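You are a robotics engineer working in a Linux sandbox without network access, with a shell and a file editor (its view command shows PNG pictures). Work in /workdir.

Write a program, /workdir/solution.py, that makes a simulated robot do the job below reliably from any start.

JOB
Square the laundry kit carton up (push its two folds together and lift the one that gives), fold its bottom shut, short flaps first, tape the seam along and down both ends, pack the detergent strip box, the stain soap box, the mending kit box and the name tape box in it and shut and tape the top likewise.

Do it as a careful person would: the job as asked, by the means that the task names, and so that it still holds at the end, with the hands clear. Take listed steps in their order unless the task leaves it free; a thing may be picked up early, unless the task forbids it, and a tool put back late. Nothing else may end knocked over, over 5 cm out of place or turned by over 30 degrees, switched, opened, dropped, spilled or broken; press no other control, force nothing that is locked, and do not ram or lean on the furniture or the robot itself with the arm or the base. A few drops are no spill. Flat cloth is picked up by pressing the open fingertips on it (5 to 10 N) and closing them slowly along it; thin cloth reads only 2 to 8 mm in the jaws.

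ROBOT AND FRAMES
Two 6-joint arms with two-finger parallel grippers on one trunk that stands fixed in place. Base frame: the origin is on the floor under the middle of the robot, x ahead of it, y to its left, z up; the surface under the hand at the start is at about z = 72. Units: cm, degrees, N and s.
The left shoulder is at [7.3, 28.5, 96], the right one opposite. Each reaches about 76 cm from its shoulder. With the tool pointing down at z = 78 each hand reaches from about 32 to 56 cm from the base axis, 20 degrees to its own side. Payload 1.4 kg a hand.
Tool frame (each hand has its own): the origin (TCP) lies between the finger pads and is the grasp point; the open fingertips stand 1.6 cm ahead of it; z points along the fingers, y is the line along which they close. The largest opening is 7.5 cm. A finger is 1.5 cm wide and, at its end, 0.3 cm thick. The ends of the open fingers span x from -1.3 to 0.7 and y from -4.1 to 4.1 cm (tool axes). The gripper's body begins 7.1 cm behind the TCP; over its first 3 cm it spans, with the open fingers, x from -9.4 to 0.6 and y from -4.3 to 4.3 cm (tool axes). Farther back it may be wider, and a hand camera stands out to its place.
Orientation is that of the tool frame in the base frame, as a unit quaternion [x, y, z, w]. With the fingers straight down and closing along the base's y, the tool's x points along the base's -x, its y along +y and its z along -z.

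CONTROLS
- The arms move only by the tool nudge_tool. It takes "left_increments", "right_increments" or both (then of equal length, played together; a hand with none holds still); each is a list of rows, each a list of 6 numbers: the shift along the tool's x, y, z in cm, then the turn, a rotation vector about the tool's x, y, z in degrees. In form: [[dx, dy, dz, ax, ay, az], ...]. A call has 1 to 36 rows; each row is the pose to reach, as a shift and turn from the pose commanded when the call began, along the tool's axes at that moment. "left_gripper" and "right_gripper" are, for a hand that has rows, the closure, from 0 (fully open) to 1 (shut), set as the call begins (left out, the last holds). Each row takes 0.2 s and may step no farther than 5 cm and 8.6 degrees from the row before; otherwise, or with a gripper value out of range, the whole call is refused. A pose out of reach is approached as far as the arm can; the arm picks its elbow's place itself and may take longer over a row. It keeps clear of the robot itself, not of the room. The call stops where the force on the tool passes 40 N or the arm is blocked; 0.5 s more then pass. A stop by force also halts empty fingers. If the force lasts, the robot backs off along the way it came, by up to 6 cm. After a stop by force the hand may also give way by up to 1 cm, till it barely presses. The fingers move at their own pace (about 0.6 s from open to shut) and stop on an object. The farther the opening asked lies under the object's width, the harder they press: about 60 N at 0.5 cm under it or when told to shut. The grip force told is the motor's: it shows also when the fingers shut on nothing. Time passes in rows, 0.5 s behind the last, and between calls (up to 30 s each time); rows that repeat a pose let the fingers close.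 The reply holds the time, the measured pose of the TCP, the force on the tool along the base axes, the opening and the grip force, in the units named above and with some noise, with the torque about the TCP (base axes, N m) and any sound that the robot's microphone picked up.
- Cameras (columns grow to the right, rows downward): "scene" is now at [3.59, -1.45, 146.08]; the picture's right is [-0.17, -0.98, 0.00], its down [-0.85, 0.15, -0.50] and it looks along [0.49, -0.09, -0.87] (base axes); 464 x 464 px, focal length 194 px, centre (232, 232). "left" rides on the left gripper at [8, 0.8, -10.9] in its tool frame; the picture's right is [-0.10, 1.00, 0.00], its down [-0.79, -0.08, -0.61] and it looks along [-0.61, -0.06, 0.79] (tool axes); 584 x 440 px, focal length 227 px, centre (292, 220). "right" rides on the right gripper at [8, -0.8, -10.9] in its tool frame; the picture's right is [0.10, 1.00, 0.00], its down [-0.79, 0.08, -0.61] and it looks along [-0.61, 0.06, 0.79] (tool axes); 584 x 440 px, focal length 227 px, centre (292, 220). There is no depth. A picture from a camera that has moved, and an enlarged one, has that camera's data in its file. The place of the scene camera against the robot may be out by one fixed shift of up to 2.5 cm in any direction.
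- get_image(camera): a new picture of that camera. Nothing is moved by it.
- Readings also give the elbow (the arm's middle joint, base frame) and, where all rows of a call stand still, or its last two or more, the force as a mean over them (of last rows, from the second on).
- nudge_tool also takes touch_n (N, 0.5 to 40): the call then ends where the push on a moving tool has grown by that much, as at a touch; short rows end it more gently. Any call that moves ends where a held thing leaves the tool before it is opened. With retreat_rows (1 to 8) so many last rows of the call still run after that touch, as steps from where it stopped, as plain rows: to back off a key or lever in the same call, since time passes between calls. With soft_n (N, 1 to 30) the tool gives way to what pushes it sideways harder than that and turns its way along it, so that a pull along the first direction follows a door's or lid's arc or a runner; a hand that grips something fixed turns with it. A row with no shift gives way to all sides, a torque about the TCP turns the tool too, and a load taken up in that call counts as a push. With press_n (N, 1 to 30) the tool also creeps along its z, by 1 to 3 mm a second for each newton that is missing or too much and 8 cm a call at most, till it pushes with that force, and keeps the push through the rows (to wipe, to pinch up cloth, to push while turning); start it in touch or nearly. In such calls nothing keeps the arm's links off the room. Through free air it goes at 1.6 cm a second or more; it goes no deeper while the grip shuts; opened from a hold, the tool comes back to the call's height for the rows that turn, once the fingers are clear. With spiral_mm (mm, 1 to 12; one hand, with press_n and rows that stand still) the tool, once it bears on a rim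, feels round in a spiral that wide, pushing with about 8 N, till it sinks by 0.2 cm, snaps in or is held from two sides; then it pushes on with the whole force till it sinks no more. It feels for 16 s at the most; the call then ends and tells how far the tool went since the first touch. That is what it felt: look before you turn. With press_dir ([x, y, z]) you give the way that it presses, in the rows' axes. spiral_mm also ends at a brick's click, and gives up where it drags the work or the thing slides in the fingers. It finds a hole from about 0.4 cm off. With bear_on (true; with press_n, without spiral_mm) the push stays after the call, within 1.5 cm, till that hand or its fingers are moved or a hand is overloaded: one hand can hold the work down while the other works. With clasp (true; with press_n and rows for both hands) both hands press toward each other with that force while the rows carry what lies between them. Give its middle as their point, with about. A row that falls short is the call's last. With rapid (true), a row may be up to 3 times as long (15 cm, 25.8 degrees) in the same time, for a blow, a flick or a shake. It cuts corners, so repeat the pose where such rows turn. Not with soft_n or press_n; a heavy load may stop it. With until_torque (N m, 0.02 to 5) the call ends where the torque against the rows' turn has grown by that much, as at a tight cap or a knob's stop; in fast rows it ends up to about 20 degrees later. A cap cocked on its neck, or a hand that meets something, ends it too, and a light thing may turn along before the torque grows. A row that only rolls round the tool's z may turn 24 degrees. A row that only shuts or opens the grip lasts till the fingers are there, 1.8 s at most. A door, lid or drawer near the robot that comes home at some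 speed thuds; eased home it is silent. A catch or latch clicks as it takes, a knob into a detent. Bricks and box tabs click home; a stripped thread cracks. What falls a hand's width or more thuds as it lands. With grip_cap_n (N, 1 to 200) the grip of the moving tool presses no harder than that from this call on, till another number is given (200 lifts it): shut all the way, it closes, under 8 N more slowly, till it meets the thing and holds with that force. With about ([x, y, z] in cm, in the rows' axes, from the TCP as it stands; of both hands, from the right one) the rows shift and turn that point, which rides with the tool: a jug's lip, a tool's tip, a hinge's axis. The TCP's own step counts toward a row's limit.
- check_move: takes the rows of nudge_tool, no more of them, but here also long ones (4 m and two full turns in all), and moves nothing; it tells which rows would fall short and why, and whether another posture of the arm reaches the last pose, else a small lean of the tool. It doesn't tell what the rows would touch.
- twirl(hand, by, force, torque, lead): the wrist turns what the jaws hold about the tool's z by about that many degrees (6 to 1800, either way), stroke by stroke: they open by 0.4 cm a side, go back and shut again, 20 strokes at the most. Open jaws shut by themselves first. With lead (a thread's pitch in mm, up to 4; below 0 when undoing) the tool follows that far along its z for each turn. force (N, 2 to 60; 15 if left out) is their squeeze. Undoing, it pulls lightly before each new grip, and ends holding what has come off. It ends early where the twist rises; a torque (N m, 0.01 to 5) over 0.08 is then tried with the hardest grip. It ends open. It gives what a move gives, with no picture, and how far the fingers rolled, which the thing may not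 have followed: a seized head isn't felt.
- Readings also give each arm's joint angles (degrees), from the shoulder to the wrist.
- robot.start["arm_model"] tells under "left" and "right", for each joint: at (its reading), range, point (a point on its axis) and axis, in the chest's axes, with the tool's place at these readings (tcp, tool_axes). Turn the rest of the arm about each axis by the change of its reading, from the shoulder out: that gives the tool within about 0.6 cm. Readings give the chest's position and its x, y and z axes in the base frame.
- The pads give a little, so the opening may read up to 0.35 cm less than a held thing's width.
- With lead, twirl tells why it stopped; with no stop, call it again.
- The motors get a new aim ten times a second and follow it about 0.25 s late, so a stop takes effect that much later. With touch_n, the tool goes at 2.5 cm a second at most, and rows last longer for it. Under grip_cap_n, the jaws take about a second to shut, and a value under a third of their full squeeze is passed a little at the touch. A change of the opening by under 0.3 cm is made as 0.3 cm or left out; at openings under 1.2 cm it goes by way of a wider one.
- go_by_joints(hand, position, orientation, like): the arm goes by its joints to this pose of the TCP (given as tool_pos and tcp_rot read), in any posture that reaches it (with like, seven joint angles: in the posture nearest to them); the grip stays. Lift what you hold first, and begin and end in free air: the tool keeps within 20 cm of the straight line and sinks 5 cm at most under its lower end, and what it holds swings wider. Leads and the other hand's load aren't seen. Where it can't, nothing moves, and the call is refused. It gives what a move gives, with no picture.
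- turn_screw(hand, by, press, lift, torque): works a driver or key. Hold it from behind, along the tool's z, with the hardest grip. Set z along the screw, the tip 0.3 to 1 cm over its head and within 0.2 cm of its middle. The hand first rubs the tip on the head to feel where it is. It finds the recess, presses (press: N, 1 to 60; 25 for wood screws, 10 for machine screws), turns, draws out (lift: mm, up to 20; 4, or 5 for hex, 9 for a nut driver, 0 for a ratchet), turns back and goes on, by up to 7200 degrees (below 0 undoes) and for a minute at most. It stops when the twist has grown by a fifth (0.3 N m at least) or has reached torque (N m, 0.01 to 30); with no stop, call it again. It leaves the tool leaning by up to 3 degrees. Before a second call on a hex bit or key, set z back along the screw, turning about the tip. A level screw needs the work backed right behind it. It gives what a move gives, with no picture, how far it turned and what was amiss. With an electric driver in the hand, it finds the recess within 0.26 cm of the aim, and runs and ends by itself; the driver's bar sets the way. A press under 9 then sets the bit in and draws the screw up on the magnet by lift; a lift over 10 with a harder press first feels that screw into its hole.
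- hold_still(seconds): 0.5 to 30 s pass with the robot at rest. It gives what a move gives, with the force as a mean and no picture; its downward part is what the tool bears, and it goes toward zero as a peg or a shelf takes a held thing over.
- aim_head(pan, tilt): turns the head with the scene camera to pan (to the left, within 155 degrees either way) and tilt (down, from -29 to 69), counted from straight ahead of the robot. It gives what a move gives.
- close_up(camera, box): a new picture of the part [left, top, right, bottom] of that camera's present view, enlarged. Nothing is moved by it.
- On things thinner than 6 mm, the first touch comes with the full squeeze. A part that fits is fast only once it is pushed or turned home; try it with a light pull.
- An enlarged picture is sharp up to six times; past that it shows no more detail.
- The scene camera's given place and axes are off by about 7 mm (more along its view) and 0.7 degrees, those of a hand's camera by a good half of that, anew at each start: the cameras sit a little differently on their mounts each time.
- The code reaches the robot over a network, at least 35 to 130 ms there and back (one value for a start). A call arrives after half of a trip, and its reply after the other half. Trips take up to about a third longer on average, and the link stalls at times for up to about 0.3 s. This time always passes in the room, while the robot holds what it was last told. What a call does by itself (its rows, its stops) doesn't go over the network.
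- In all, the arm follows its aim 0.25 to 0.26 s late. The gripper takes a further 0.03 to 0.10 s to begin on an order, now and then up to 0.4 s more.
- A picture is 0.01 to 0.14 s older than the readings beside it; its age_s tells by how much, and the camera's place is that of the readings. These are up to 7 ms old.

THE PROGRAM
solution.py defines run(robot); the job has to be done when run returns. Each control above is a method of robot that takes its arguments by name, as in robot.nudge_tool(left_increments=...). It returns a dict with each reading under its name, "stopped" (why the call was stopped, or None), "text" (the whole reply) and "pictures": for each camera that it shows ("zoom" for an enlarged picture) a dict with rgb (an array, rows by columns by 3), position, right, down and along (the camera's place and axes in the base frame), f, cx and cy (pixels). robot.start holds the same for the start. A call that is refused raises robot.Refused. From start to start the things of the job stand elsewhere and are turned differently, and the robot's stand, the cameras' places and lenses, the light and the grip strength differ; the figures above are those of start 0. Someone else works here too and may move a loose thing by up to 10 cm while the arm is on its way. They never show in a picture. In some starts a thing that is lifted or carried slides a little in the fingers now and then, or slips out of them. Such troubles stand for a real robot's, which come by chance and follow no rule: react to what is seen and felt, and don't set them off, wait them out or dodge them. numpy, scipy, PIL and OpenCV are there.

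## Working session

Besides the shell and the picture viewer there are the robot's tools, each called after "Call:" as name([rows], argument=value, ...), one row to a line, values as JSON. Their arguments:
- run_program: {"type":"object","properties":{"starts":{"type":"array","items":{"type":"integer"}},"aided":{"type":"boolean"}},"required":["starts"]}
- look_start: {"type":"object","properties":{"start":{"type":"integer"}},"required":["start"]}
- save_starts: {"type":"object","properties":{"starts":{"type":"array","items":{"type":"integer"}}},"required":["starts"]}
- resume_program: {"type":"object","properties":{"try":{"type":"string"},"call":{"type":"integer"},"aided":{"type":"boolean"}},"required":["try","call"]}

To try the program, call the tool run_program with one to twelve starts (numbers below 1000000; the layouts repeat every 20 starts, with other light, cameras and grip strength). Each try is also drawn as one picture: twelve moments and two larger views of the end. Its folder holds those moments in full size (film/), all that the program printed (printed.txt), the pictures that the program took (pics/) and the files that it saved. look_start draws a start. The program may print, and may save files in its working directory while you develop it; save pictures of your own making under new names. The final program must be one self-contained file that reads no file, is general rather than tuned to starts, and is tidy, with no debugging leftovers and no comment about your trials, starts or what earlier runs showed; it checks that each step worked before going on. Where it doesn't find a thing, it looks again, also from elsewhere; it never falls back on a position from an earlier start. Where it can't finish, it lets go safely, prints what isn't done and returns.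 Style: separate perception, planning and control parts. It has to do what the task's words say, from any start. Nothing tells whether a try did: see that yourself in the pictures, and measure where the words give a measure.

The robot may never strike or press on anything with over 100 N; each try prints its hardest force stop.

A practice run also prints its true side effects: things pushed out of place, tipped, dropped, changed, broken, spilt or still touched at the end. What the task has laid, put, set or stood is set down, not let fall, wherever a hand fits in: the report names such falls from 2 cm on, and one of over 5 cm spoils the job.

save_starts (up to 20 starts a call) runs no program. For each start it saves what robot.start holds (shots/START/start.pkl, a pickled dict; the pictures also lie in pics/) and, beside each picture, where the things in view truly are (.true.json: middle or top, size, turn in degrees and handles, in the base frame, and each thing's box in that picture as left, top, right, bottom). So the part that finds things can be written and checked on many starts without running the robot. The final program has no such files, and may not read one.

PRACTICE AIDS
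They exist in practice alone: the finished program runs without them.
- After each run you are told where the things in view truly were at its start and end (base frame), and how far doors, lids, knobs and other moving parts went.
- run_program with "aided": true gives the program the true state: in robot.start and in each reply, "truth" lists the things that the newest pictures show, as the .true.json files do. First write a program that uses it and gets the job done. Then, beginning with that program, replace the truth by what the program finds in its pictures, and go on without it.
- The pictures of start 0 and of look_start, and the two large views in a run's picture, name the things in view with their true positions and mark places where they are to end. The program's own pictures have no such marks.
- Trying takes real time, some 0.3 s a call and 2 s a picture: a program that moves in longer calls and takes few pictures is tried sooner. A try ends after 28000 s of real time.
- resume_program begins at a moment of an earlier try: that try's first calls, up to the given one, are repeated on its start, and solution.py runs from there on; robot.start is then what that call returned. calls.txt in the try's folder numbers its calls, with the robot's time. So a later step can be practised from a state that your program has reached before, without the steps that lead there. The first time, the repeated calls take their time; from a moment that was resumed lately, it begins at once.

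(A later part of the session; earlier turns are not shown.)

View /workdir/v/a.png

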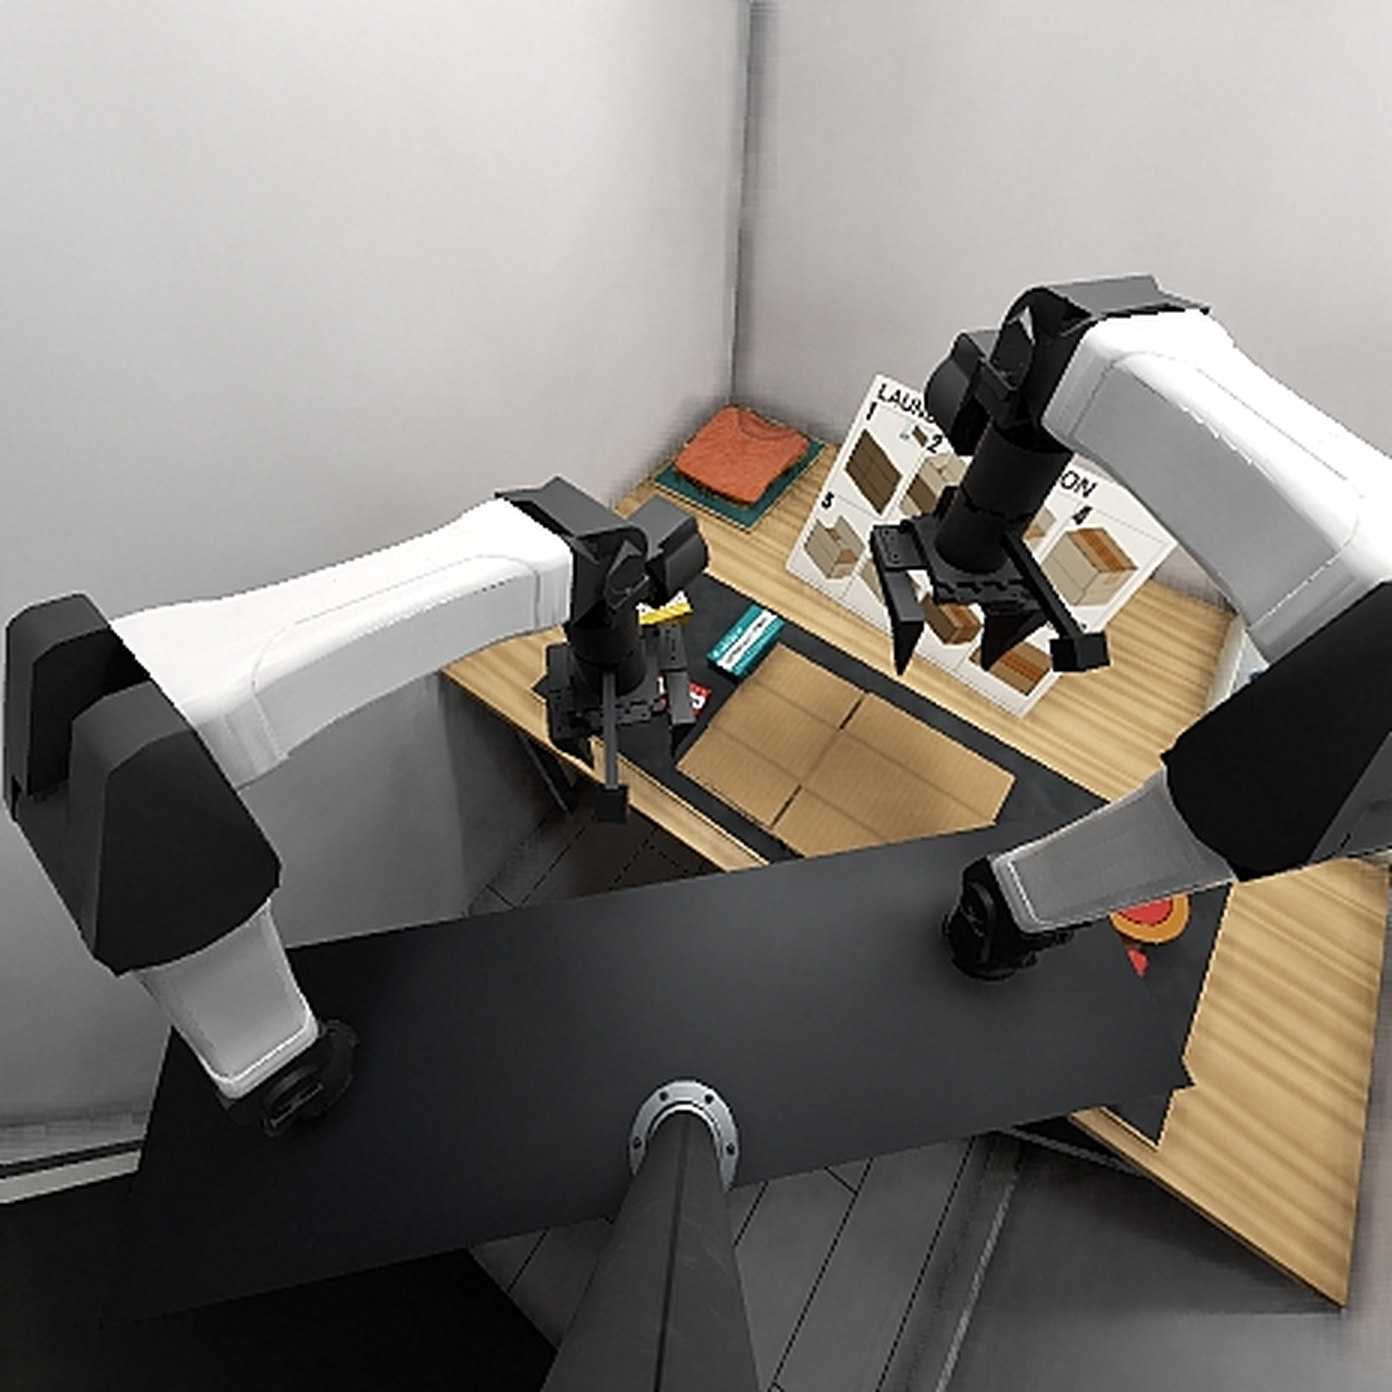

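View /workdir/v/all0.png

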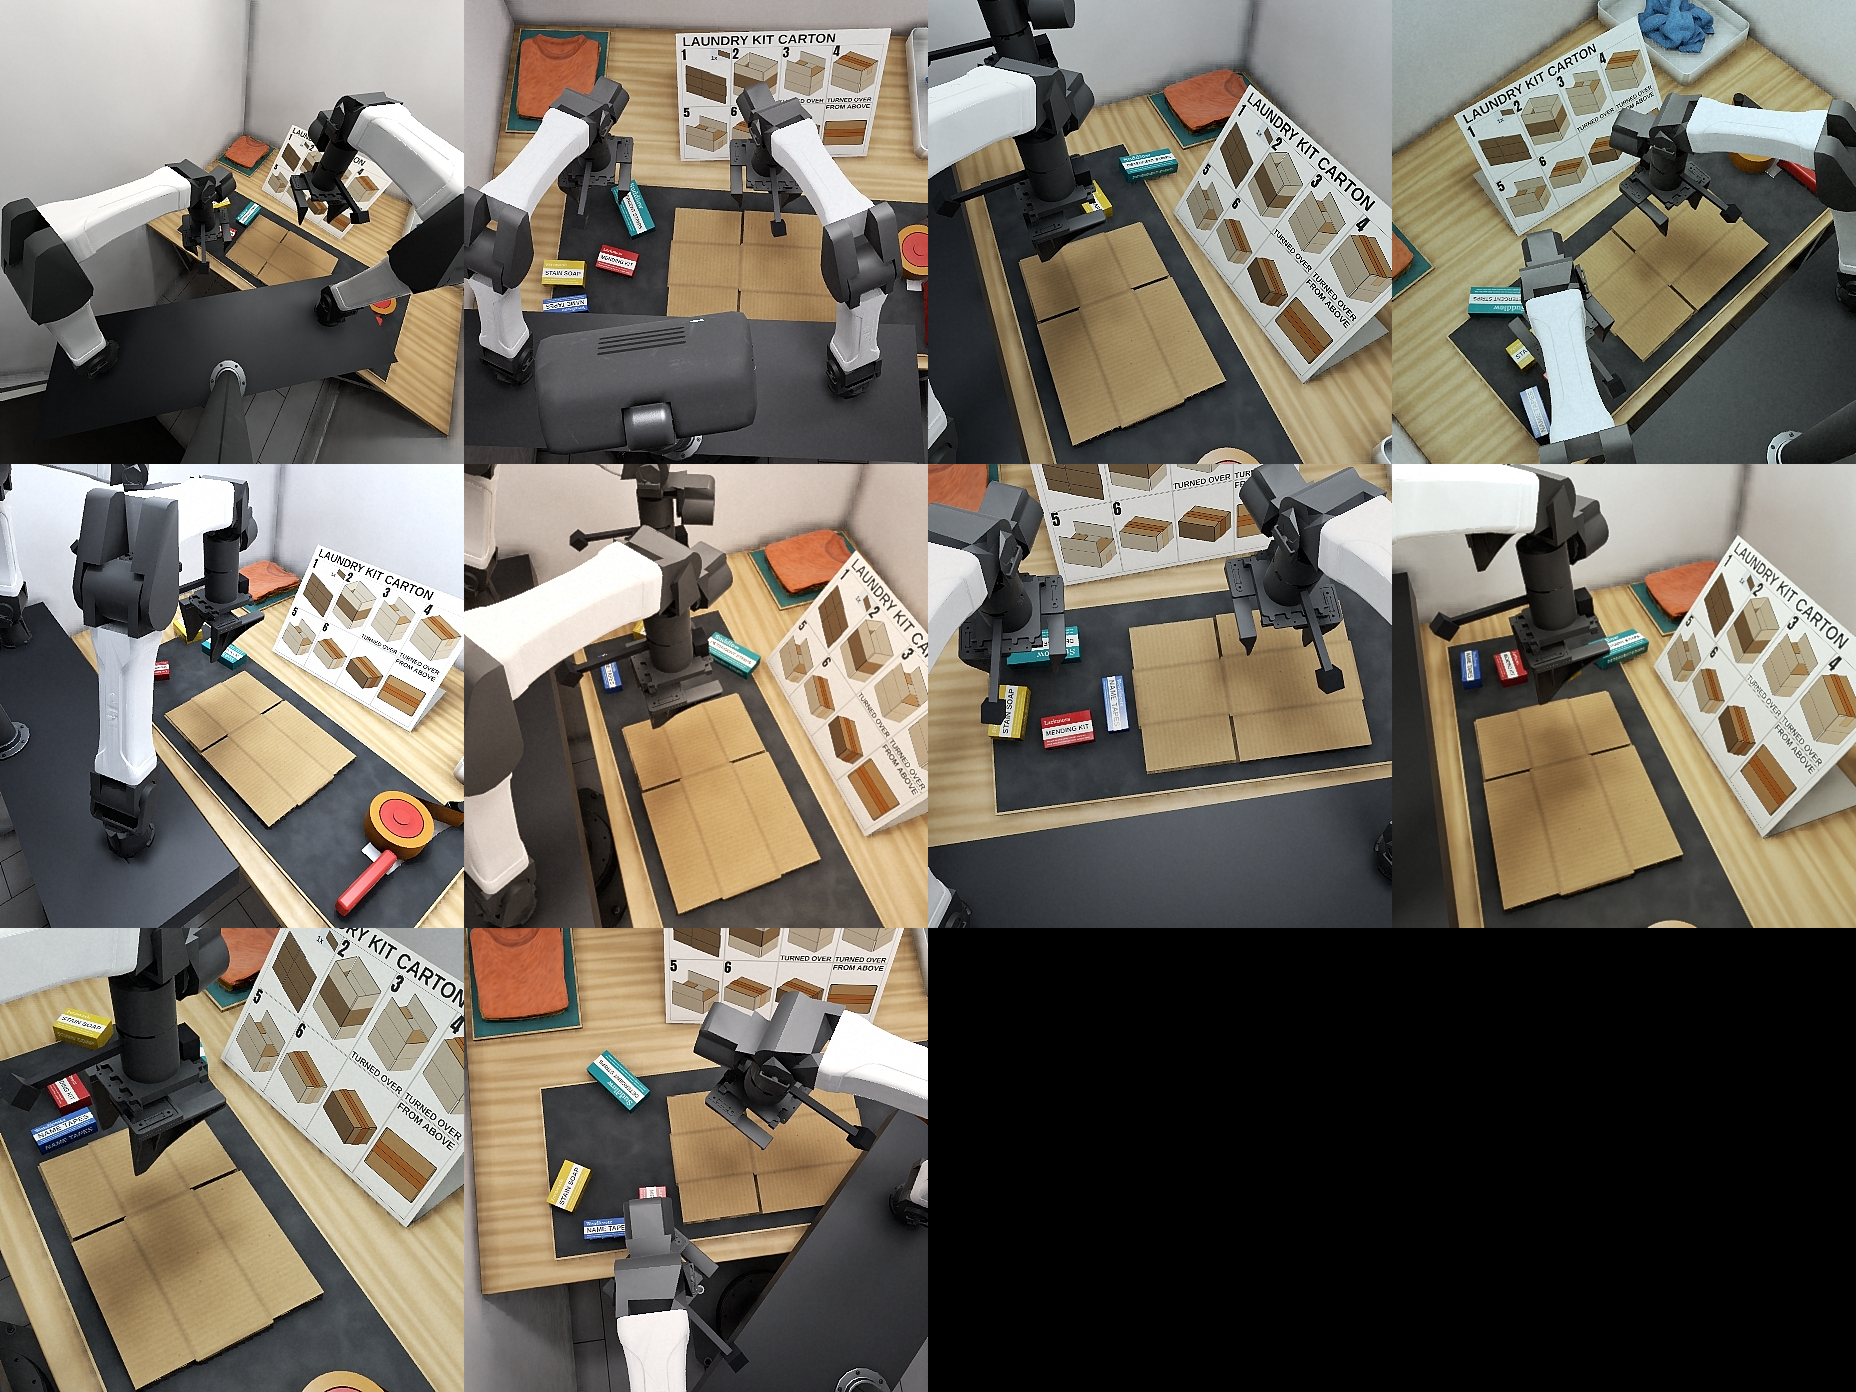

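View /workdir/v/all1.png

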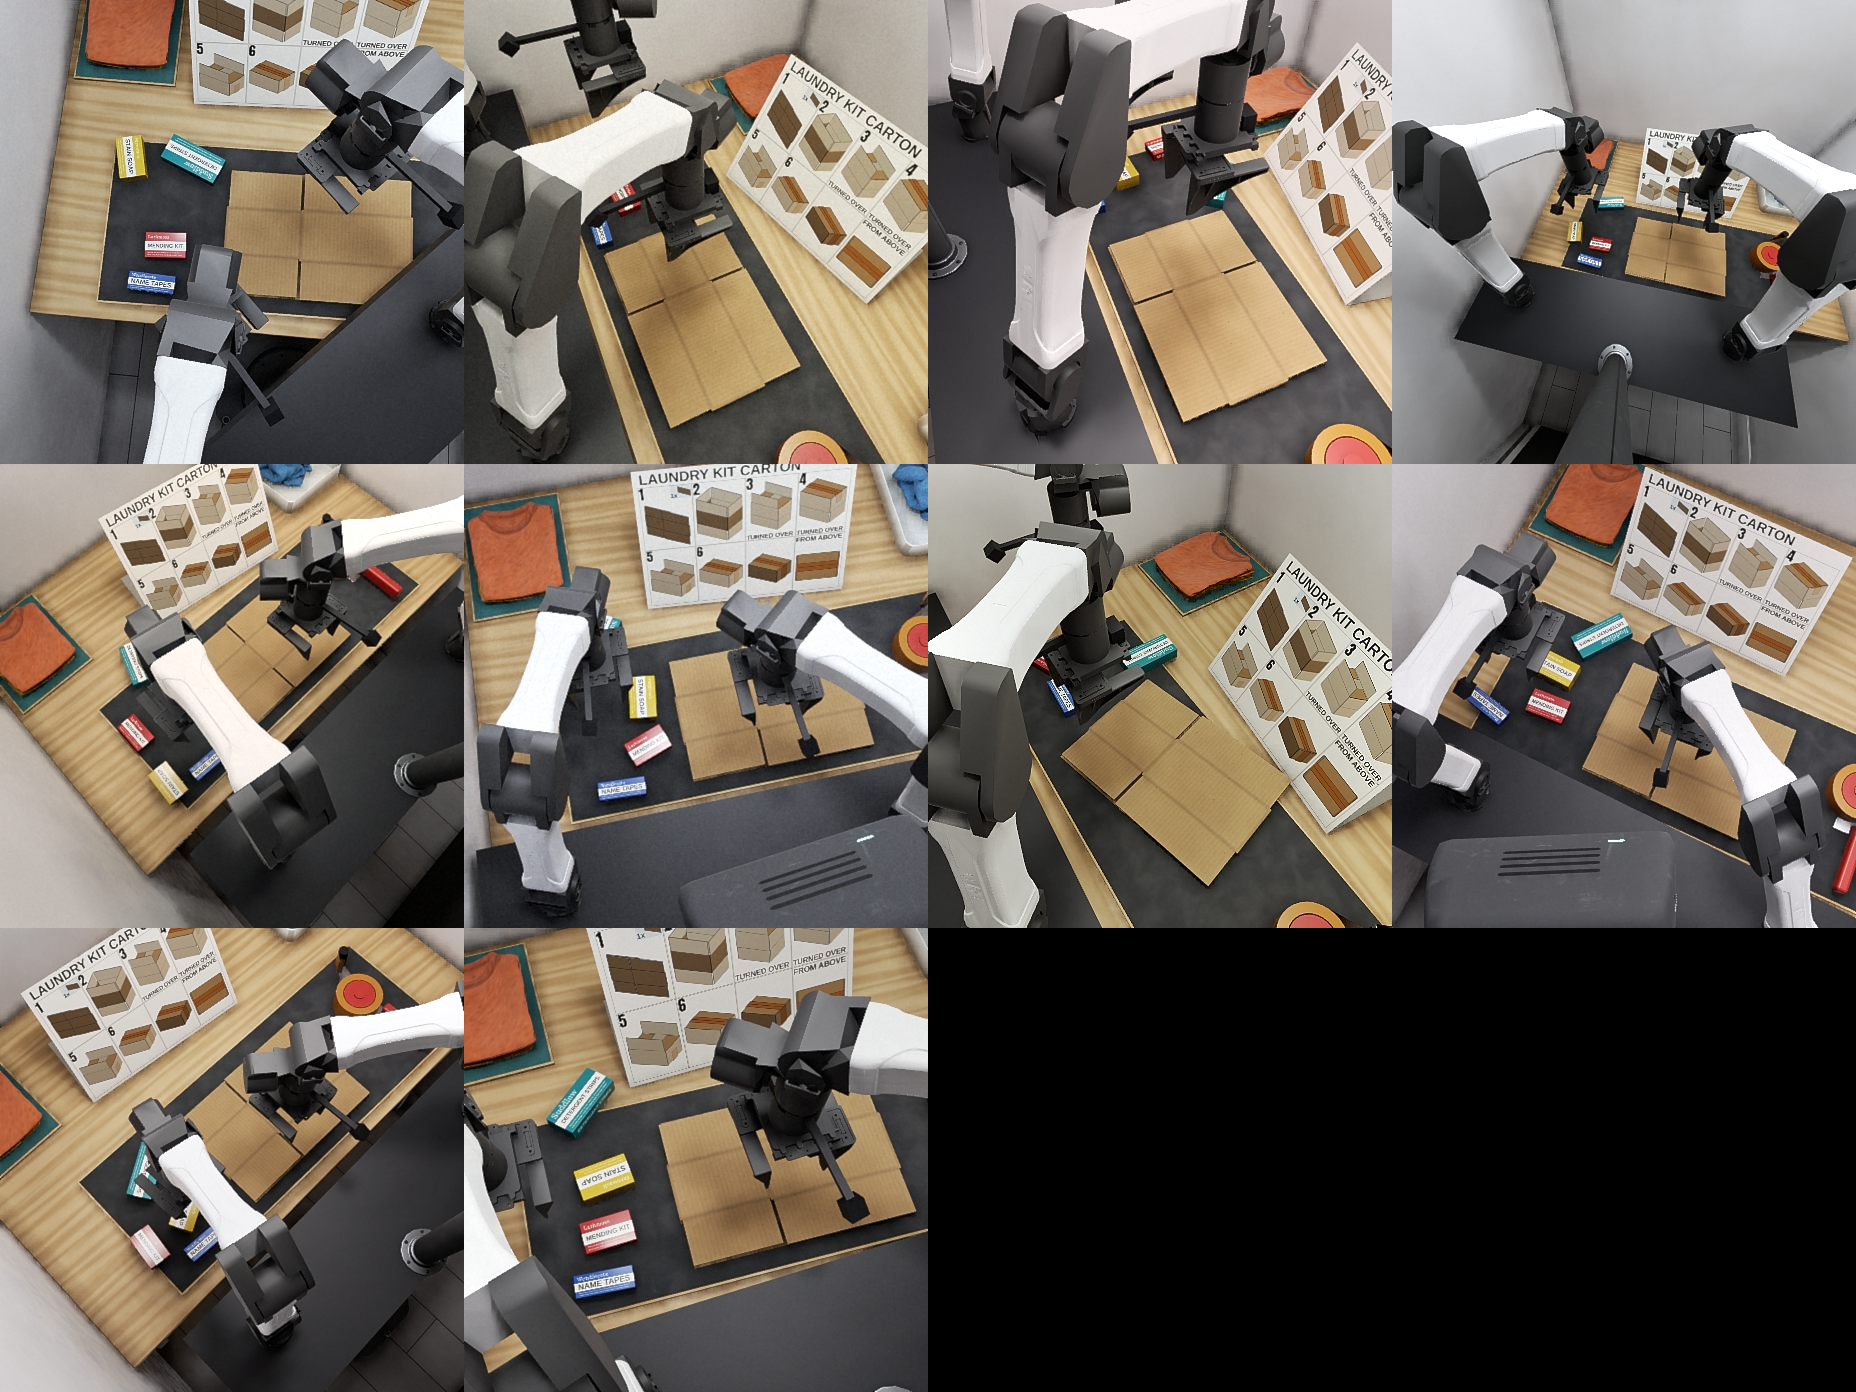

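```bash
cd /workdir; python3 - <<'E'
import json,pickle,glob
for i in range(20):
    d=pickle.load(open(f'shots/{i}/start.pkl','rb'))
    T={}
    for c in ['scene','left','right']:
        for t in json.load(open(f'shots/{i}/pics/000_{c}.true.json'))['things']: T[t['name']]=t
    p=d['pictures']
    print('---',i,d['left_tool_pos'],d['right_tool_pos'],d.get('head pan, tilt'),d['chest position'],p['scene']['position'],p['scene']['along'],p['scene']['f'],p['left']['f'],p['left']['rgb'].shape)
    for n,t in T.items():
        if 'flap' in n or 'leaflet' in n: continue
        print('   ',n[-16:],*[v for k,v in t.items() if k not in('name','box','moves','shut_open','tilt','foot_top_z','axis')])
E
```

```text
--- 0 [27.37, 0.63, 94.22] [27.09, -28.75, 102.73] [-10.0, 60.1] [-0.02, -0.01, 95.99] [  3.59  -1.45 146.08] [ 0.4915 -0.0871 -0.8665] 194.1 226.7 (440, 584, 3)
    ergent strip box [51.0, -18.0, 74.3] [12.0, 5.5, 2.8] -47.0
    it carton inside [31.5, -18.1, 80.7] [20.8, 13.8] -137.0
    stain soap box [59.0, -6.1, 74.4] [8.5, 5.2, 3.0] 102.0
    mending kit box [43.9, -6.5, 74.0] [8.0, 5.0, 2.2] 53.0
    name tape box [51.1, 6.4, 74.1] [9.0, 3.4, 2.4] 61.0
    carton back wall [23.6, -31.6, 74.0] [15.6, -39.2, 73.8] 178.0
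    carton left wall [37.1, -19.0, 73.7] [31.6, -24.1, 73.8] 2.0
    black work board [29.0, -27.9, 72.4] [88.0, 34.0, 0.9] -137.0
    red tape gun [5.2, -50.7, 75.8] [30.7, 12.5, 5.8] -47.0 [[-2.5, -45.1, 75.8]]
--- 1 [36.15, 16.22, 94.23] [36.71, -14.32, 94.27] None [-0.02, -0.01, 96.0] [ -7.29  -3.16 205.73] [ 0.2978  0.0102 -0.9546] 637.4 226.7 (440, 584, 3)
    undry kit carton [29.7, -7.3, 73.1] [22.0, 10.1, 0.4] -92.0
    ergent strip box [41.5, 12.1, 74.3] [12.0, 5.5, 2.8] -155.0
    it carton inside [25.2, -7.2, 80.7] [20.8, 13.8] -92.0
    stain soap box [26.6, 25.6, 74.4] [8.5, 5.2, 3.0] -90.0
    mending kit box [29.8, 14.7, 74.0] [8.0, 5.0, 2.2] -103.0
    name tape box [19.8, 24.6, 74.1] [9.0, 3.4, 2.4] 100.0
    black work board [30.4, -15.9, 72.4] [88.0, 34.0, 0.9] -92.0
    carton back wall [29.2, -22.3, 74.0] [28.9, -33.3, 73.8] 178.0
    carton left wall [29.8, -3.8, 73.7] [29.6, -11.3, 73.8] 2.0
--- 2 [28.74, 17.02, 100.38] [27.02, -4.56, 94.2] None [0.01, -0.01, 96.01] [ 26.01 -52.19 151.29] [ 0.243   0.5774 -0.7795] 491.6 226.7 (440, 584, 3)
    undry kit carton [34.8, -2.1, 73.1] [22.0, 10.1, 0.4] -90.0
    ergent strip box [54.9, 22.7, 74.1] [12.0, 5.5, 2.8] 0.0
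    it carton inside [30.4, -2.0, 80.7] [20.8, 13.8] -90.0
    stain soap box [39.9, 16.8, 74.4] [8.5, 5.2, 3.0] -84.0
    mending kit box [31.0, 20.4, 74.0] [8.0, 5.0, 2.2] -87.0
    name tape box [33.1, 32.0, 74.1] [9.0, 3.4, 2.4] -91.0
    carton left wall [34.8, 1.4, 73.7] [34.8, -6.1, 73.8] 2.0
    black work board [35.7, -10.6, 72.4] [88.0, 34.0, 0.9] -90.0
    carton back wall [34.7, -17.1, 74.0] [34.6, -28.1, 73.8] 178.0
    arton right wall [34.7, -20.6, 73.3] [34.7, -13.1, 73.2] 2.0
--- 3 [29.65, 15.41, 97.08] [36.51, -14.93, 94.22] None [0.02, 0.0, 95.99] [  4.85  30.33 197.17] [ 0.3202 -0.2999 -0.8986] 637.4 226.7 (440, 584, 3)
    undry kit carton [38.3, -7.0, 73.1] [22.0, 10.1, 0.4] -90.0
    ergent strip box [53.9, 16.2, 74.3] [12.0, 5.5, 2.8] 46.0
    it carton inside [33.8, -6.9, 80.7] [20.8, 13.8] -90.0
    stain soap box [42.5, 17.5, 74.4] [8.5, 5.2, 3.0] -93.0
    mending kit box [34.5, 15.6, 74.0] [8.0, 5.0, 2.2] -87.0
    name tape box [32.4, 25.0, 74.1] [9.0, 3.4, 2.4] -21.0
    carton back wall [38.2, -22.0, 74.0] [38.1, -33.0, 73.8] 178.0
    black work board [39.2, -15.5, 72.4] [88.0, 34.0, 0.9] -90.0
    carton left wall [38.3, -3.5, 73.7] [38.3, -11.0, 73.8] 2.0
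--- 4 [30.47, 13.81, 97.12] [31.7, -10.87, 98.47] None [0.0, -0.01, 96.01] [  0.58 -59.52 143.93] [ 0.4181  0.5687 -0.7084] 394.4 226.7 (440, 584, 3)
    undry kit carton [39.4, -11.1, 73.1] [22.0, 10.1, 0.4] -87.0
    ergent strip box [50.8, 8.8, 74.3] [12.0, 5.5, 2.8] 100.0
    it carton inside [35.0, -11.3, 80.7] [20.8, 13.8] -87.0
    stain soap box [48.2, 23.4, 74.4] [8.5, 5.2, 3.0] -94.0
    mending kit box [31.5, 13.5, 74.0] [8.0, 5.0, 2.2] 153.0
    name tape box [29.4, 22.9, 74.1] [9.0, 3.4, 2.4] 175.0
    carton left wall [39.3, -7.6, 73.7] [39.6, -15.1, 73.8] 2.0
    black work board [40.8, -19.5, 72.4] [88.0, 34.0, 0.9] -87.0
    carton back wall [40.1, -26.0, 74.0] [40.6, -37.0, 73.8] 178.0
--- 5 [36.24, 15.68, 94.24] [31.24, -11.74, 98.31] None [0.02, -0.0, 95.99] [ 25.77 -49.84 156.37] [ 0.1659  0.523  -0.836 ] 467.3 226.7 (440, 584, 3)
    undry kit carton [39.3, -10.3, 73.1] [22.0, 10.1, 0.4] -88.0
    ergent strip box [53.3, 10.2, 74.3] [12.0, 5.5, 2.8] -53.0
    it carton inside [34.9, -10.5, 80.7] [20.8, 13.8] -88.0
    stain soap box [38.9, 24.1, 74.4] [8.5, 5.2, 3.0] 49.0
    mending kit box [34.5, 12.1, 74.0] [8.0, 5.0, 2.2] -85.0
    name tape box [27.0, 13.8, 74.1] [9.0, 3.4, 2.4] -91.0
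    carton left wall [39.2, -6.8, 73.7] [39.5, -14.3, 73.8] 2.0
    black work board [40.6, -18.8, 72.4] [88.0, 34.0, 0.9] -88.0
    carton back wall [39.9, -25.3, 74.0] [40.3, -36.3, 73.8] 178.0
--- 6 [36.57, 15.21, 94.21] [35.1, -18.05, 94.23] None [0.02, -0.0, 95.99] [ 9.9000e+00 -1.0000e-02  1.6578e+02] [ 0.257  -0.0325 -0.9659] 570.8 226.7 (440, 584, 3)
    undry kit carton [35.7, -9.1, 73.1] [22.0, 10.1, 0.4] -91.0
    ergent strip box [46.7, 16.0, 74.3] [12.0, 5.5, 2.8] 88.0
    it carton inside [31.2, -9.0, 80.7] [20.8, 13.8] -91.0
    stain soap box [36.3, 22.6, 74.4] [8.5, 5.2, 3.0] -13.0
    mending kit box [32.1, 13.4, 74.0] [8.0, 5.0, 2.2] -88.0
    name tape box [35.2, 5.3, 74.1] [9.0, 3.4, 2.4] 179.0
    carton back wall [35.4, -24.1, 74.0] [35.2, -35.1, 73.8] 178.0
    black work board [36.5, -17.6, 72.4] [88.0, 34.0, 0.9] -91.0
    carton left wall [35.8, -5.6, 73.7] [35.6, -13.1, 73.8] 2.0
--- 7 [29.29, 16.24, 101.86] [32.35, -8.38, 94.22] None [0.01, -0.01, 96.0] [ 23.81 -60.24 141.54] [ 0.2478  0.6765 -0.6935] 511.8 226.7 (440, 584, 3)
    undry kit carton [34.7, -2.9, 73.1] [22.0, 10.1, 0.4] -92.0
    ergent strip box [53.7, 18.3, 74.3] [12.0, 5.5, 2.8] 18.0
    it carton inside [30.3, -2.8, 80.7] [20.8, 13.8] -92.0
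    stain soap box [40.4, 17.2, 74.4] [8.5, 5.2, 3.0] -65.0
    mending kit box [31.5, 19.7, 74.0] [8.0, 5.0, 2.2] -89.0
    name tape box [24.0, 21.9, 74.1] [9.0, 3.4, 2.4] -95.0
    carton left wall [34.9, 0.6, 73.7] [34.6, -6.9, 73.8] 2.0
    black work board [35.5, -11.5, 72.4] [88.0, 34.0, 0.9] -92.0
    carton back wall [34.3, -17.9, 74.0] [33.9, -28.9, 73.8] 178.0
    arton right wall [34.2, -21.5, 73.3] [34.4, -13.9, 73.2] 2.0
--- 8 [30.17, 14.57, 97.73] [36.64, -14.68, 94.23] None [0.01, -0.0, 96.02] [ 23.51 -56.94 146.45] [ 0.3128  0.5241 -0.7922] 627.2 226.7 (440, 584, 3)
    undry kit carton [41.3, -7.6, 73.1] [22.0, 10.1, 0.4] -92.0
    ergent strip box [54.7, 11.9, 74.3] [12.0, 5.5, 2.8] 163.0
    it carton inside [36.9, -7.4, 80.7] [20.8, 13.8] -92.0
    stain soap box [46.0, 26.6, 74.4] [8.5, 5.2, 3.0] -52.0
    mending kit box [38.2, 15.0, 74.0] [8.0, 5.0, 2.2] -89.0
    name tape box [34.9, 7.2, 74.1] [9.0, 3.4, 2.4] 1.0
    carton back wall [40.7, -22.6, 74.0] [40.3, -33.6, 73.8] 178.0
    black work board [42.0, -16.1, 72.4] [88.0, 34.0, 0.9] -92.0
    carton left wall [41.5, -4.1, 73.7] [41.2, -11.6, 73.8] 2.0
    arton right wall [40.6, -26.1, 73.3] [40.9, -18.6, 73.2] 2.0
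--- 9 [27.03, 3.82, 94.23] [31.34, -23.92, 100.05] None [-0.0, -0.01, 96.02] [ 29.99  -1.74 172.96] [ 0.1045 -0.1365 -0.9851] 521.1 226.7 (440, 584, 3)
    ergent strip box [61.3, -19.2, 74.3] [12.0, 5.5, 2.8] -7.0
    it carton inside [32.6, -18.3, 80.7] [20.8, 13.8] -135.0
    stain soap box [55.6, 2.4, 74.4] [8.5, 5.2, 3.0] -75.0
    mending kit box [40.7, -3.8, 74.0] [8.0, 5.0, 2.2] 131.0
    name tape box [45.0, 4.0, 74.1] [9.0, 3.4, 2.4] -138.0
    carton left wall [38.3, -19.0, 73.7] [33.0, -24.3, 73.8] 2.0
    black work board [30.5, -28.2, 72.4] [88.0, 34.0, 0.9] -135.0
    carton back wall [25.2, -32.1, 74.0] [17.4, -39.9, 73.8] 178.0
--- 10 [27.39, 0.61, 94.22] [31.11, -28.43, 101.35] None [0.01, 0.0, 95.98] [ 30.35  -4.12 167.91] [ 0.1306 -0.1098 -0.9853] 474.1 226.7 (440, 584, 3)
    ergent strip box [59.0, -16.4, 74.3] [12.0, 5.5, 2.8] 22.0
    it carton inside [32.9, -17.1, 80.7] [20.8, 13.8] -134.0
    stain soap box [67.4, -7.0, 74.4] [8.5, 5.2, 3.0] 148.0
    mending kit box [48.9, -1.2, 74.0] [8.0, 5.0, 2.2] -131.0
    name tape box [44.9, 5.5, 74.1] [9.0, 3.4, 2.4] -137.0
    carton back wall [25.7, -30.9, 74.0] [18.0, -38.8, 73.8] 178.0
    black work board [30.9, -27.0, 72.4] [88.0, 34.0, 0.9] -134.0
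    carton left wall [38.5, -17.6, 73.7] [33.3, -23.0, 73.8] 2.0
--- 11 [29.0, 16.45, 101.73] [31.61, -10.75, 94.25] None [-0.01, 0.01, 96.0] [ 20.75 -46.71 154.99] [ 0.2059  0.4777 -0.8541] 439.9 226.7 (440, 584, 3)
    undry kit carton [35.2, -8.9, 73.1] [22.0, 10.1, 0.4] -89.0
    ergent strip box [43.7, 13.5, 74.3] [12.0, 5.5, 2.8] 75.0
    it carton inside [30.7, -9.0, 80.7] [20.8, 13.8] -89.0
    stain soap box [36.5, 25.5, 74.4] [8.5, 5.2, 3.0] 18.0
    mending kit box [30.9, 13.5, 74.0] [8.0, 5.0, 2.2] -86.0
    name tape box [23.7, 7.9, 74.1] [9.0, 3.4, 2.4] -93.0
    carton left wall [35.1, -5.4, 73.7] [35.2, -12.9, 73.8] 2.0
    black work board [36.3, -17.4, 72.4] [88.0, 34.0, 0.9] -89.0
    carton back wall [35.3, -23.9, 74.0] [35.5, -34.9, 73.8] 178.0
--- 12 [29.87, 14.85, 97.15] [31.07, -12.53, 99.76] None [-0.0, 0.0, 96.01] [ 10.91 -57.15 147.03] [ 0.242   0.5892 -0.7709] 467.9 226.7 (440, 584, 3)
    undry kit carton [35.5, -9.1, 73.1] [22.0, 10.1, 0.4] -90.0
    ergent strip box [50.0, 8.8, 74.3] [12.0, 5.5, 2.8] 51.0
    it carton inside [31.1, -9.1, 80.7] [20.8, 13.8] -90.0
    stain soap box [32.1, 20.1, 74.4] [8.5, 5.2, 3.0] -87.0
    mending kit box [44.4, 24.6, 74.0] [8.0, 5.0, 2.2] 5.0
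    name tape box [24.0, 15.4, 74.1] [9.0, 3.4, 2.4] -93.0
    carton left wall [35.5, -5.5, 73.7] [35.5, -13.0, 73.8] 2.0
    black work board [36.5, -17.6, 72.4] [88.0, 34.0, 0.9] -90.0
    carton back wall [35.5, -24.0, 74.0] [35.6, -35.0, 73.8] 178.0
    arton right wall [35.6, -27.6, 73.3] [35.5, -20.1, 73.2] 2.0
--- 13 [34.45, 19.15, 94.25] [36.64, -14.72, 94.22] [11.4, 63.3] [-0.01, -0.0, 96.01] [  3.01   1.53 145.61] [ 0.4399  0.0888 -0.8936] 189.4 226.7 (440, 584, 3)
    undry kit carton [34.1, -8.1, 73.1] [22.0, 10.1, 0.4] -91.0
    ergent strip box [50.5, 15.6, 74.3] [12.0, 5.5, 2.8] 104.0
    it carton inside [29.7, -8.0, 80.7] [20.8, 13.8] -91.0
    stain soap box [33.7, 25.9, 74.4] [8.5, 5.2, 3.0] -167.0
    mending kit box [30.7, 14.5, 74.0] [8.0, 5.0, 2.2] -88.0
    name tape box [23.3, 16.7, 74.1] [9.0, 3.4, 2.4] -94.0
    black work board [34.9, -16.6, 72.4] [88.0, 34.0, 0.9] -91.0
    carton back wall [33.8, -23.1, 74.0] [33.5, -34.1, 73.8] 178.0
    carton left wall [34.2, -4.6, 73.7] [34.0, -12.1, 73.8] 2.0
--- 14 [30.26, 25.45, 99.17] [27.14, -2.92, 94.24] None [-0.01, -0.0, 96.0] [ 13.64  35.45 169.43] [ 0.2329 -0.2227 -0.9467] 396.5 226.7 (440, 584, 3)
    undry kit carton [40.0, 3.5, 73.1] [22.0, 10.1, 0.4] -90.0
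    ergent strip box [60.0, 23.8, 74.1] [12.0, 5.5, 2.8] 161.0
    it carton inside [35.5, 3.5, 80.7] [20.8, 13.8] -90.0
    stain soap box [31.5, 37.8, 74.4] [8.5, 5.2, 3.0] -4.0
    mending kit box [46.0, 35.6, 74.0] [8.0, 5.0, 2.2] 179.0
    name tape box [28.5, 28.0, 74.1] [9.0, 3.4, 2.4] -93.0
    carton back wall [40.0, -11.5, 74.0] [40.0, -22.5, 73.8] 178.0
    black work board [41.0, -5.0, 72.4] [88.0, 34.0, 0.9] -90.0
    carton left wall [40.0, 7.0, 73.7] [40.0, -0.5, 73.8] 2.0
    red tape gun [41.4, -38.0, 75.8] [30.7, 12.5, 5.8] 0.0 [[32.0, -39.7, 75.8]]
--- 15 [35.64, 17.09, 94.22] [25.59, -9.35, 100.52] None [-0.0, -0.0, 96.01] [  1.36   7.87 198.4 ] [ 0.2819 -0.0537 -0.9579] 637.4 226.7 (440, 584, 3)
    undry kit carton [35.0, -6.5, 73.1] [22.0, 10.1, 0.4] -90.0
    ergent strip box [54.3, 17.6, 74.2] [12.0, 5.5, 2.8] 149.0
    it carton inside [30.5, -6.5, 80.7] [20.8, 13.8] -90.0
    stain soap box [40.6, 10.9, 74.4] [8.5, 5.2, 3.0] 173.0
    mending kit box [30.9, 11.6, 74.0] [8.0, 5.0, 2.2] -70.0
    name tape box [23.5, 18.0, 74.1] [9.0, 3.4, 2.4] -93.0
    carton left wall [35.0, -3.0, 73.7] [35.0, -10.5, 73.8] 2.0
    black work board [36.0, -15.0, 72.4] [88.0, 34.0, 0.9] -90.0
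    carton back wall [35.0, -21.5, 74.0] [35.0, -32.5, 73.8] 178.0
--- 16 [35.35, 17.82, 96.48] [26.74, -6.23, 98.85] None [0.01, -0.02, 95.99] [ 14.96 -46.32 155.22] [ 0.3008  0.4947 -0.8154] 473.8 226.7 (440, 584, 3)
    undry kit carton [38.6, -5.6, 73.1] [22.0, 10.1, 0.4] -73.0
    ergent strip box [50.6, 13.2, 74.3] [12.0, 5.5, 2.8] -179.0
    it carton inside [34.3, -6.9, 80.7] [20.8, 13.8] -73.0
    stain soap box [44.6, 23.1, 74.4] [8.5, 5.2, 3.0] 128.0
    mending kit box [30.4, 25.0, 74.0] [8.0, 5.0, 2.2] 115.0
    name tape box [29.9, 13.0, 74.1] [9.0, 3.4, 2.4] -91.0
    carton left wall [37.6, -2.3, 73.7] [39.8, -9.5, 73.8] 2.0
    black work board [36.7, -17.0, 72.4] [88.0, 34.0, 0.9] -88.0
    carton back wall [42.9, -20.0, 74.0] [46.1, -30.5, 73.8] 178.0
--- 17 [25.85, 29.97, 102.03] [27.22, 1.45, 94.28] None [0.01, 0.0, 96.0] [  1.3   -3.29 200.62] [ 0.2826  0.1394 -0.9491] 637.4 226.7 (440, 584, 3)
    undry kit carton [33.6, 5.5, 73.1] [22.0, 10.1, 0.4] -89.0
    ergent strip box [47.8, 25.0, 74.3] [12.0, 5.5, 2.8] 145.0
    it carton inside [29.1, 5.4, 80.7] [20.8, 13.8] -89.0
    stain soap box [36.9, 30.1, 74.4] [8.5, 5.2, 3.0] -92.0
    mending kit box [29.0, 27.9, 74.0] [8.0, 5.0, 2.2] -86.0
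    name tape box [23.6, 39.0, 74.1] [9.0, 3.4, 2.4] 78.0
    carton left wall [33.5, 9.0, 73.7] [33.7, 1.5, 73.8] 2.0
    black work board [34.8, -3.0, 72.4] [88.0, 34.0, 0.9] -89.0
    carton back wall [33.9, -9.5, 74.0] [34.2, -20.5, 73.8] 178.0
    red tape gun [35.9, -35.9, 75.8] [30.7, 12.5, 5.8] 1.0 [[26.6, -37.9, 75.8]]
--- 18 [31.25, 24.25, 94.17] [27.34, -0.05, 96.49] None [0.01, 0.0, 96.01] [  9.06  37.96 202.17] [ 0.2141 -0.2153 -0.9528] 612.0 226.7 (440, 584, 3)
    undry kit carton [39.0, 2.3, 73.1] [22.0, 10.1, 0.4] -91.0
    ergent strip box [47.8, 25.2, 74.3] [12.0, 5.5, 2.8] 122.0
    it carton inside [34.5, 2.4, 80.7] [20.8, 13.8] -91.0
    stain soap box [35.4, 24.9, 74.4] [8.5, 5.2, 3.0] 117.0
    mending kit box [35.3, 35.8, 74.0] [8.0, 5.0, 2.2] 173.0
    name tape box [27.8, 27.0, 74.1] [9.0, 3.4, 2.4] -94.0
    carton left wall [39.0, 5.8, 73.7] [38.9, -1.7, 73.8] 2.0
    black work board [39.8, -6.2, 72.4] [88.0, 34.0, 0.9] -91.0
    carton back wall [38.7, -12.7, 74.0] [38.6, -23.7, 73.8] 178.0
--- 19 [31.42, 37.66, 94.27] [27.28, 2.81, 94.24] None [-0.01, 0.01, 96.01] [  7.23  19.87 163.82] [ 0.3424 -0.096  -0.9346] 567.7 226.7 (440, 584, 3)
    undry kit carton [34.8, 6.2, 73.1] [22.0, 10.1, 0.4] -92.0
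    ergent strip box [55.0, 28.0, 74.2] [12.0, 5.5, 2.8] -47.0
    it carton inside [30.3, 6.4, 80.7] [20.8, 13.8] -92.0
    stain soap box [40.4, 27.3, 74.4] [8.5, 5.2, 3.0] 95.0
    mending kit box [31.7, 28.9, 74.0] [8.0, 5.0, 2.2] -89.0
    name tape box [24.3, 31.2, 74.1] [9.0, 3.4, 2.4] -95.0
    carton left wall [34.9, 9.7, 73.7] [34.6, 2.2, 73.8] 2.0
    black work board [35.4, -2.3, 72.4] [88.0, 34.0, 0.9] -92.0
    carton back wall [34.2, -8.8, 74.0] [33.7, -19.8, 73.8] 178.0
```

```bash
cd /workdir; cat > solution.py <<'E'
import numpy as np
def run(robot):
    print(robot.start['text'])
    print([k for k in dir(robot) if not k.startswith('_')])
    for box in ([190,10,450,180],[210,30,320,110],[320,30,430,110],[210,90,320,170],[320,90,430,170]):
        r=robot.close_up(camera='scene',box=box)
        print(r['text'], {k:(v if k!='rgb' else v.shape) for k,v in r['pictures']['zoom'].items()})
    r=robot.nudge_tool(right_increments=[[0,-3*i,-0.8*i,0,0,0] for i in range(1,12)])
    print(r['text'], r.keys(), r['pictures'].keys())
    r=robot.get_image(camera='right'); print(r['text'])
    for box in ([190,10,450,180],[210,30,320,110],[320,30,430,110],[210,90,320,170],[320,90,430,170]):
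        r=robot.close_up(camera='scene',box=box)
    r=robot.check_move(right_increments=[[0,0,10,0,0,0],[0,0,100,0,0,0]]); print(r)
E
```

```text
(no output)
```

Call:
run_program(starts=[1], aided=true)

```text
start 1: the program ran to its end; ended at 4 s after 13 calls; force stops 0; side effects: none; picture: runs/002_start1/film.png
truly, at the start (base frame, cm): laundry kit carton middle [29.7, -7.3, 73.1], turned -92.0 degrees; detergent strip box middle [41.5, 12.1, 74.3], turned -155.0 degrees; laundry kit carton inside top [25.2, -7.2, 80.7], turned -92.0 degrees; stain soap box middle [26.6, 25.6, 74.4], turned -90.0 degrees; mending kit box middle [29.8, 14.7, 74.0], turned -103.0 degrees; name tape box middle [19.8, 24.6, 74.1], turned 100.0 degrees; laundry kit carton back top flap middle [38.1, -22.6, 74.0], turned to 0.0 degrees (shut 90.0, open 0.0); laundry kit carton front top flap middle [38.6, -7.6, 73.1], turned to 0.0 degrees (shut 90.0, open 0.0); black work board middle [30.4, -15.9, 72.4], turned -92.0 degrees; laundry kit carton left top flap middle [38.3, -4.1, 73.7], turned to 0.0 degrees (shut 90.0, open 0.0); laundry kit carton back wall middle [29.2, -22.3, 74.0], turned to 178.0 degrees (shut 90.0, open 0.0); laundry kit carton left wall middle [29.8, -3.8, 73.7], turned to 2.0 degrees (shut 90.0, open 0.0); laundry kit carton back bottom flap middle [20.3, -22.0, 74.0], turned to 0.0 degrees (shut 90.0, open 0.0); laundry kit carton front bottom flap middle [20.8, -7.1, 73.1], turned to 0.0 degrees (shut 90.0, open 0.0); laundry kit carton left bottom flap middle [21.3, -3.6, 73.7], turned to 0.0 degrees (shut 90.0, open 0.0); carton leaflet middle [65.2, -17.9, 85.3], turned -86.0 degrees
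truly, at the end (base frame, cm): laundry kit carton middle [29.7, -7.3, 73.1], turned -92.0 degrees; detergent strip box middle [41.5, 12.1, 74.3], turned -155.0 degrees; laundry kit carton inside top [25.2, -7.2, 80.7], turned -92.0 degrees; stain soap box middle [26.6, 25.6, 74.4], turned -90.0 degrees; mending kit box middle [29.8, 14.7, 74.0], turned -103.0 degrees; name tape box middle [19.8, 24.6, 74.1], turned 100.0 degrees; red tape gun middle [29.7, -48.8, 75.8], turned -2.0 degrees; laundry kit carton left top flap middle [38.3, -4.1, 73.7], turned to 0.0 degrees (shut 90.0, open 0.0); laundry kit carton left wall middle [29.8, -3.8, 73.7], turned to 2.0 degrees (shut 90.0, open 0.0); laundry kit carton right top flap middle [37.6, -26.1, 73.3], turned to -0.0 degrees (shut 90.0, open 0.0); laundry kit carton front top flap middle [38.6, -7.6, 73.1], turned to 0.0 degrees (shut 90.0, open 0.0); laundry kit carton left bottom flap middle [21.3, -3.6, 73.7], turned to 0.0 degrees (shut 90.0, open 0.0); laundry kit carton right wall middle [29.1, -25.9, 73.3], turned to 2.0 degrees (shut 90.0, open 0.0); laundry kit carton back top flap middle [38.1, -22.6, 74.0], turned to 0.0 degrees (shut 90.0, open 0.0); laundry kit carton back wall middle [29.2, -22.3, 74.0], turned to 178.0 degrees (shut 90.0, open 0.0); laundry kit carton front bottom flap middle [20.8, -7.1, 73.1], turned to 0.0 degrees (shut 90.0, open 0.0)
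truly, parts that move: laundry kit carton back top flap turns from 90 (shut) to 0 (open) degrees: 0 at the start, 0 to 0 on the way, 0 at the end; laundry kit carton front top flap turns from 90 (shut) to 0 (open) degrees: 0 at the start, 0 to 0 on the way, 0 at the end; laundry kit carton left top flap turns from 90 (shut) to 0 (open) degrees: 0 at the start, 0 to 0 on the way, 0 at the end; laundry kit carton back wall turns from 90 (shut) to 0 (open) degrees: 178 at the start, 178 to 178 on the way, 178 at the end; laundry kit carton left wall turns from 90 (shut) to 0 (open) degrees: 2 at the start, 2 to 2 on the way, 2 at the end; laundry kit carton back bottom flap turns from 90 (shut) to 0 (open) degrees: 0 at the start, 0 to 0 on the way, 0 at the end; laundry kit carton front bottom flap turns from 90 (shut) to 0 (open) degrees: 0 at the start, 0 to 0 on the way, 0 at the end; laundry kit carton left bottom flap turns from 90 (shut) to 0 (open) degrees: 0 at the start, 0 to 0 on the way, 0 at the end
name': 'stain soap box', 'centre': [26.6, 25.6, 74.4], 'size': [8.5, 5.2, 3.0], 'yaw': -90.0, 'tilt': 0, 'foot_top_z': [72.9, 75.9]}, {'name': 'mending kit box', 'centre': [29.8, 14.7, 74.0], 'size': [8.0, 5.0, 2.2], 'yaw': -103.0, 'tilt': 0, 'foot_top_z': [72.9, 75.1]}, {'name': 'name tape box', 'centre': [19.8, 24.6, 74.1], 'size': [9.0, 3.4, 2.4], 'yaw': 100.0, 'tilt': 0, 'foot_top_z': [72.9, 75.3]}, {'name': 'red tape gun', 'centre': [29.7, -48.8, 75.8], 'size': [30.7, 12.5, 5.8], 'yaw': -2.0, 'tilt': 0, 'foot_top_z': [72.9, 78.7], 'handles': [[20.3, -50.3, 75.8]]}, {'name': 'laundry kit carton left top flap', 'centre': [38.3, -4.1, 73.7], 'handles': [[41.3, -4.2, 73.7]], 'moves': 'turns', 'axis': [0.03, 1.0, -0.03], 'pivot': [34.5, -4.0, 73.7], 'now': 0.0, 'shut_open':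 [90.0, 0.0]}, {'name': 'laundry kit carton left wall', 'centre': [29.8, -3.8, 73.7], 'moves': 'turns', 'axis': [-1.0, 0.03, 0.0], 'pivot': [29.6, -11.3, 73.8], 'now': 2.0, 'shut_open': [90.0, 0.0]}, {'name': 'laundry kit carton right top flap', 'centre': [37.6, -26.1, 73.3], 'handles': [[40.6, -26.2, 73.3]], 'moves': 'turns', 'axis': [-0.03, -1.0, 0.03], 'pivot': [33.8, -26.0, 73.3], 'now': -0.0, 'shut_open': [90.0, 0.0]}, {'name': 'laundry kit carton front top flap', 'centre': [38.6, -7.6, 73.1], 'handles': [[41.6, -7.7, 73.1]], 'moves': 'turns', 'axis': [-0.03, -1.0, 0.0], 'pivot': [34.8, -7.5, 73.1], 'now': 0.0, 'shut_open': [90.0, 0.0]}, {'name': 'laundry kit carton left bottom flap', 'centre': [21.3, -3.6, 73.7], 'handles': [[18.3, -5.9, 73.8]], 'moves': 'turns', 'axis': [-0.03, -1.0, 0.03], 'pivot': [25.1, -3.7, 73.7], 'now': 0.0, 'shut_open': [90.0, 0.0]}, {'name': 'laundry kit carton right wall', 'centre': [29.1, -25.9, 73.3], 'moves': 'turns', 'axis': [-1.0, 0.03, 0.0], 'pivot': [29.4, -18.3, 73.2], 'now': 2.0, 'shut_open': [90.0, 0.0]}, {'name': 'laundry kit carton back top flap', 'centre': [38.1, -22.6, 74.0], 'handles': [[41.1, -22.7, 74.0]], 'moves': 'turns', 'axis': [0.03, 1.0, 0.0], 'pivot': [34.3, -22.5, 74.0], 'now': 0.0, 'shut_open': [90.0, 0.0]}, {'name': 'laundry kit carton back wall', 'centre': [29.2, -22.3, 74.0], 'moves': 'turns', 'axis': [-1.0, 0.03, 0.0], 'pivot': [28.9, -33.3, 73.8], 'now': 178.0, 'shut_open': [90.0, 0.0]}, {'name': 'laundry kit carton front bottom flap', 'centre': [20.8, -7.1, 73.1], 'handles': [[18.0, -3.4, 73.1]], 'moves': 'turns', 'axis': [0.03, 1.0, 0.0], 'pivot': [24.6, -7.2, 73.1], 'now': 0.0, 'shut_open': [90.0, 0.0]}], 'pictures': {}}
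```

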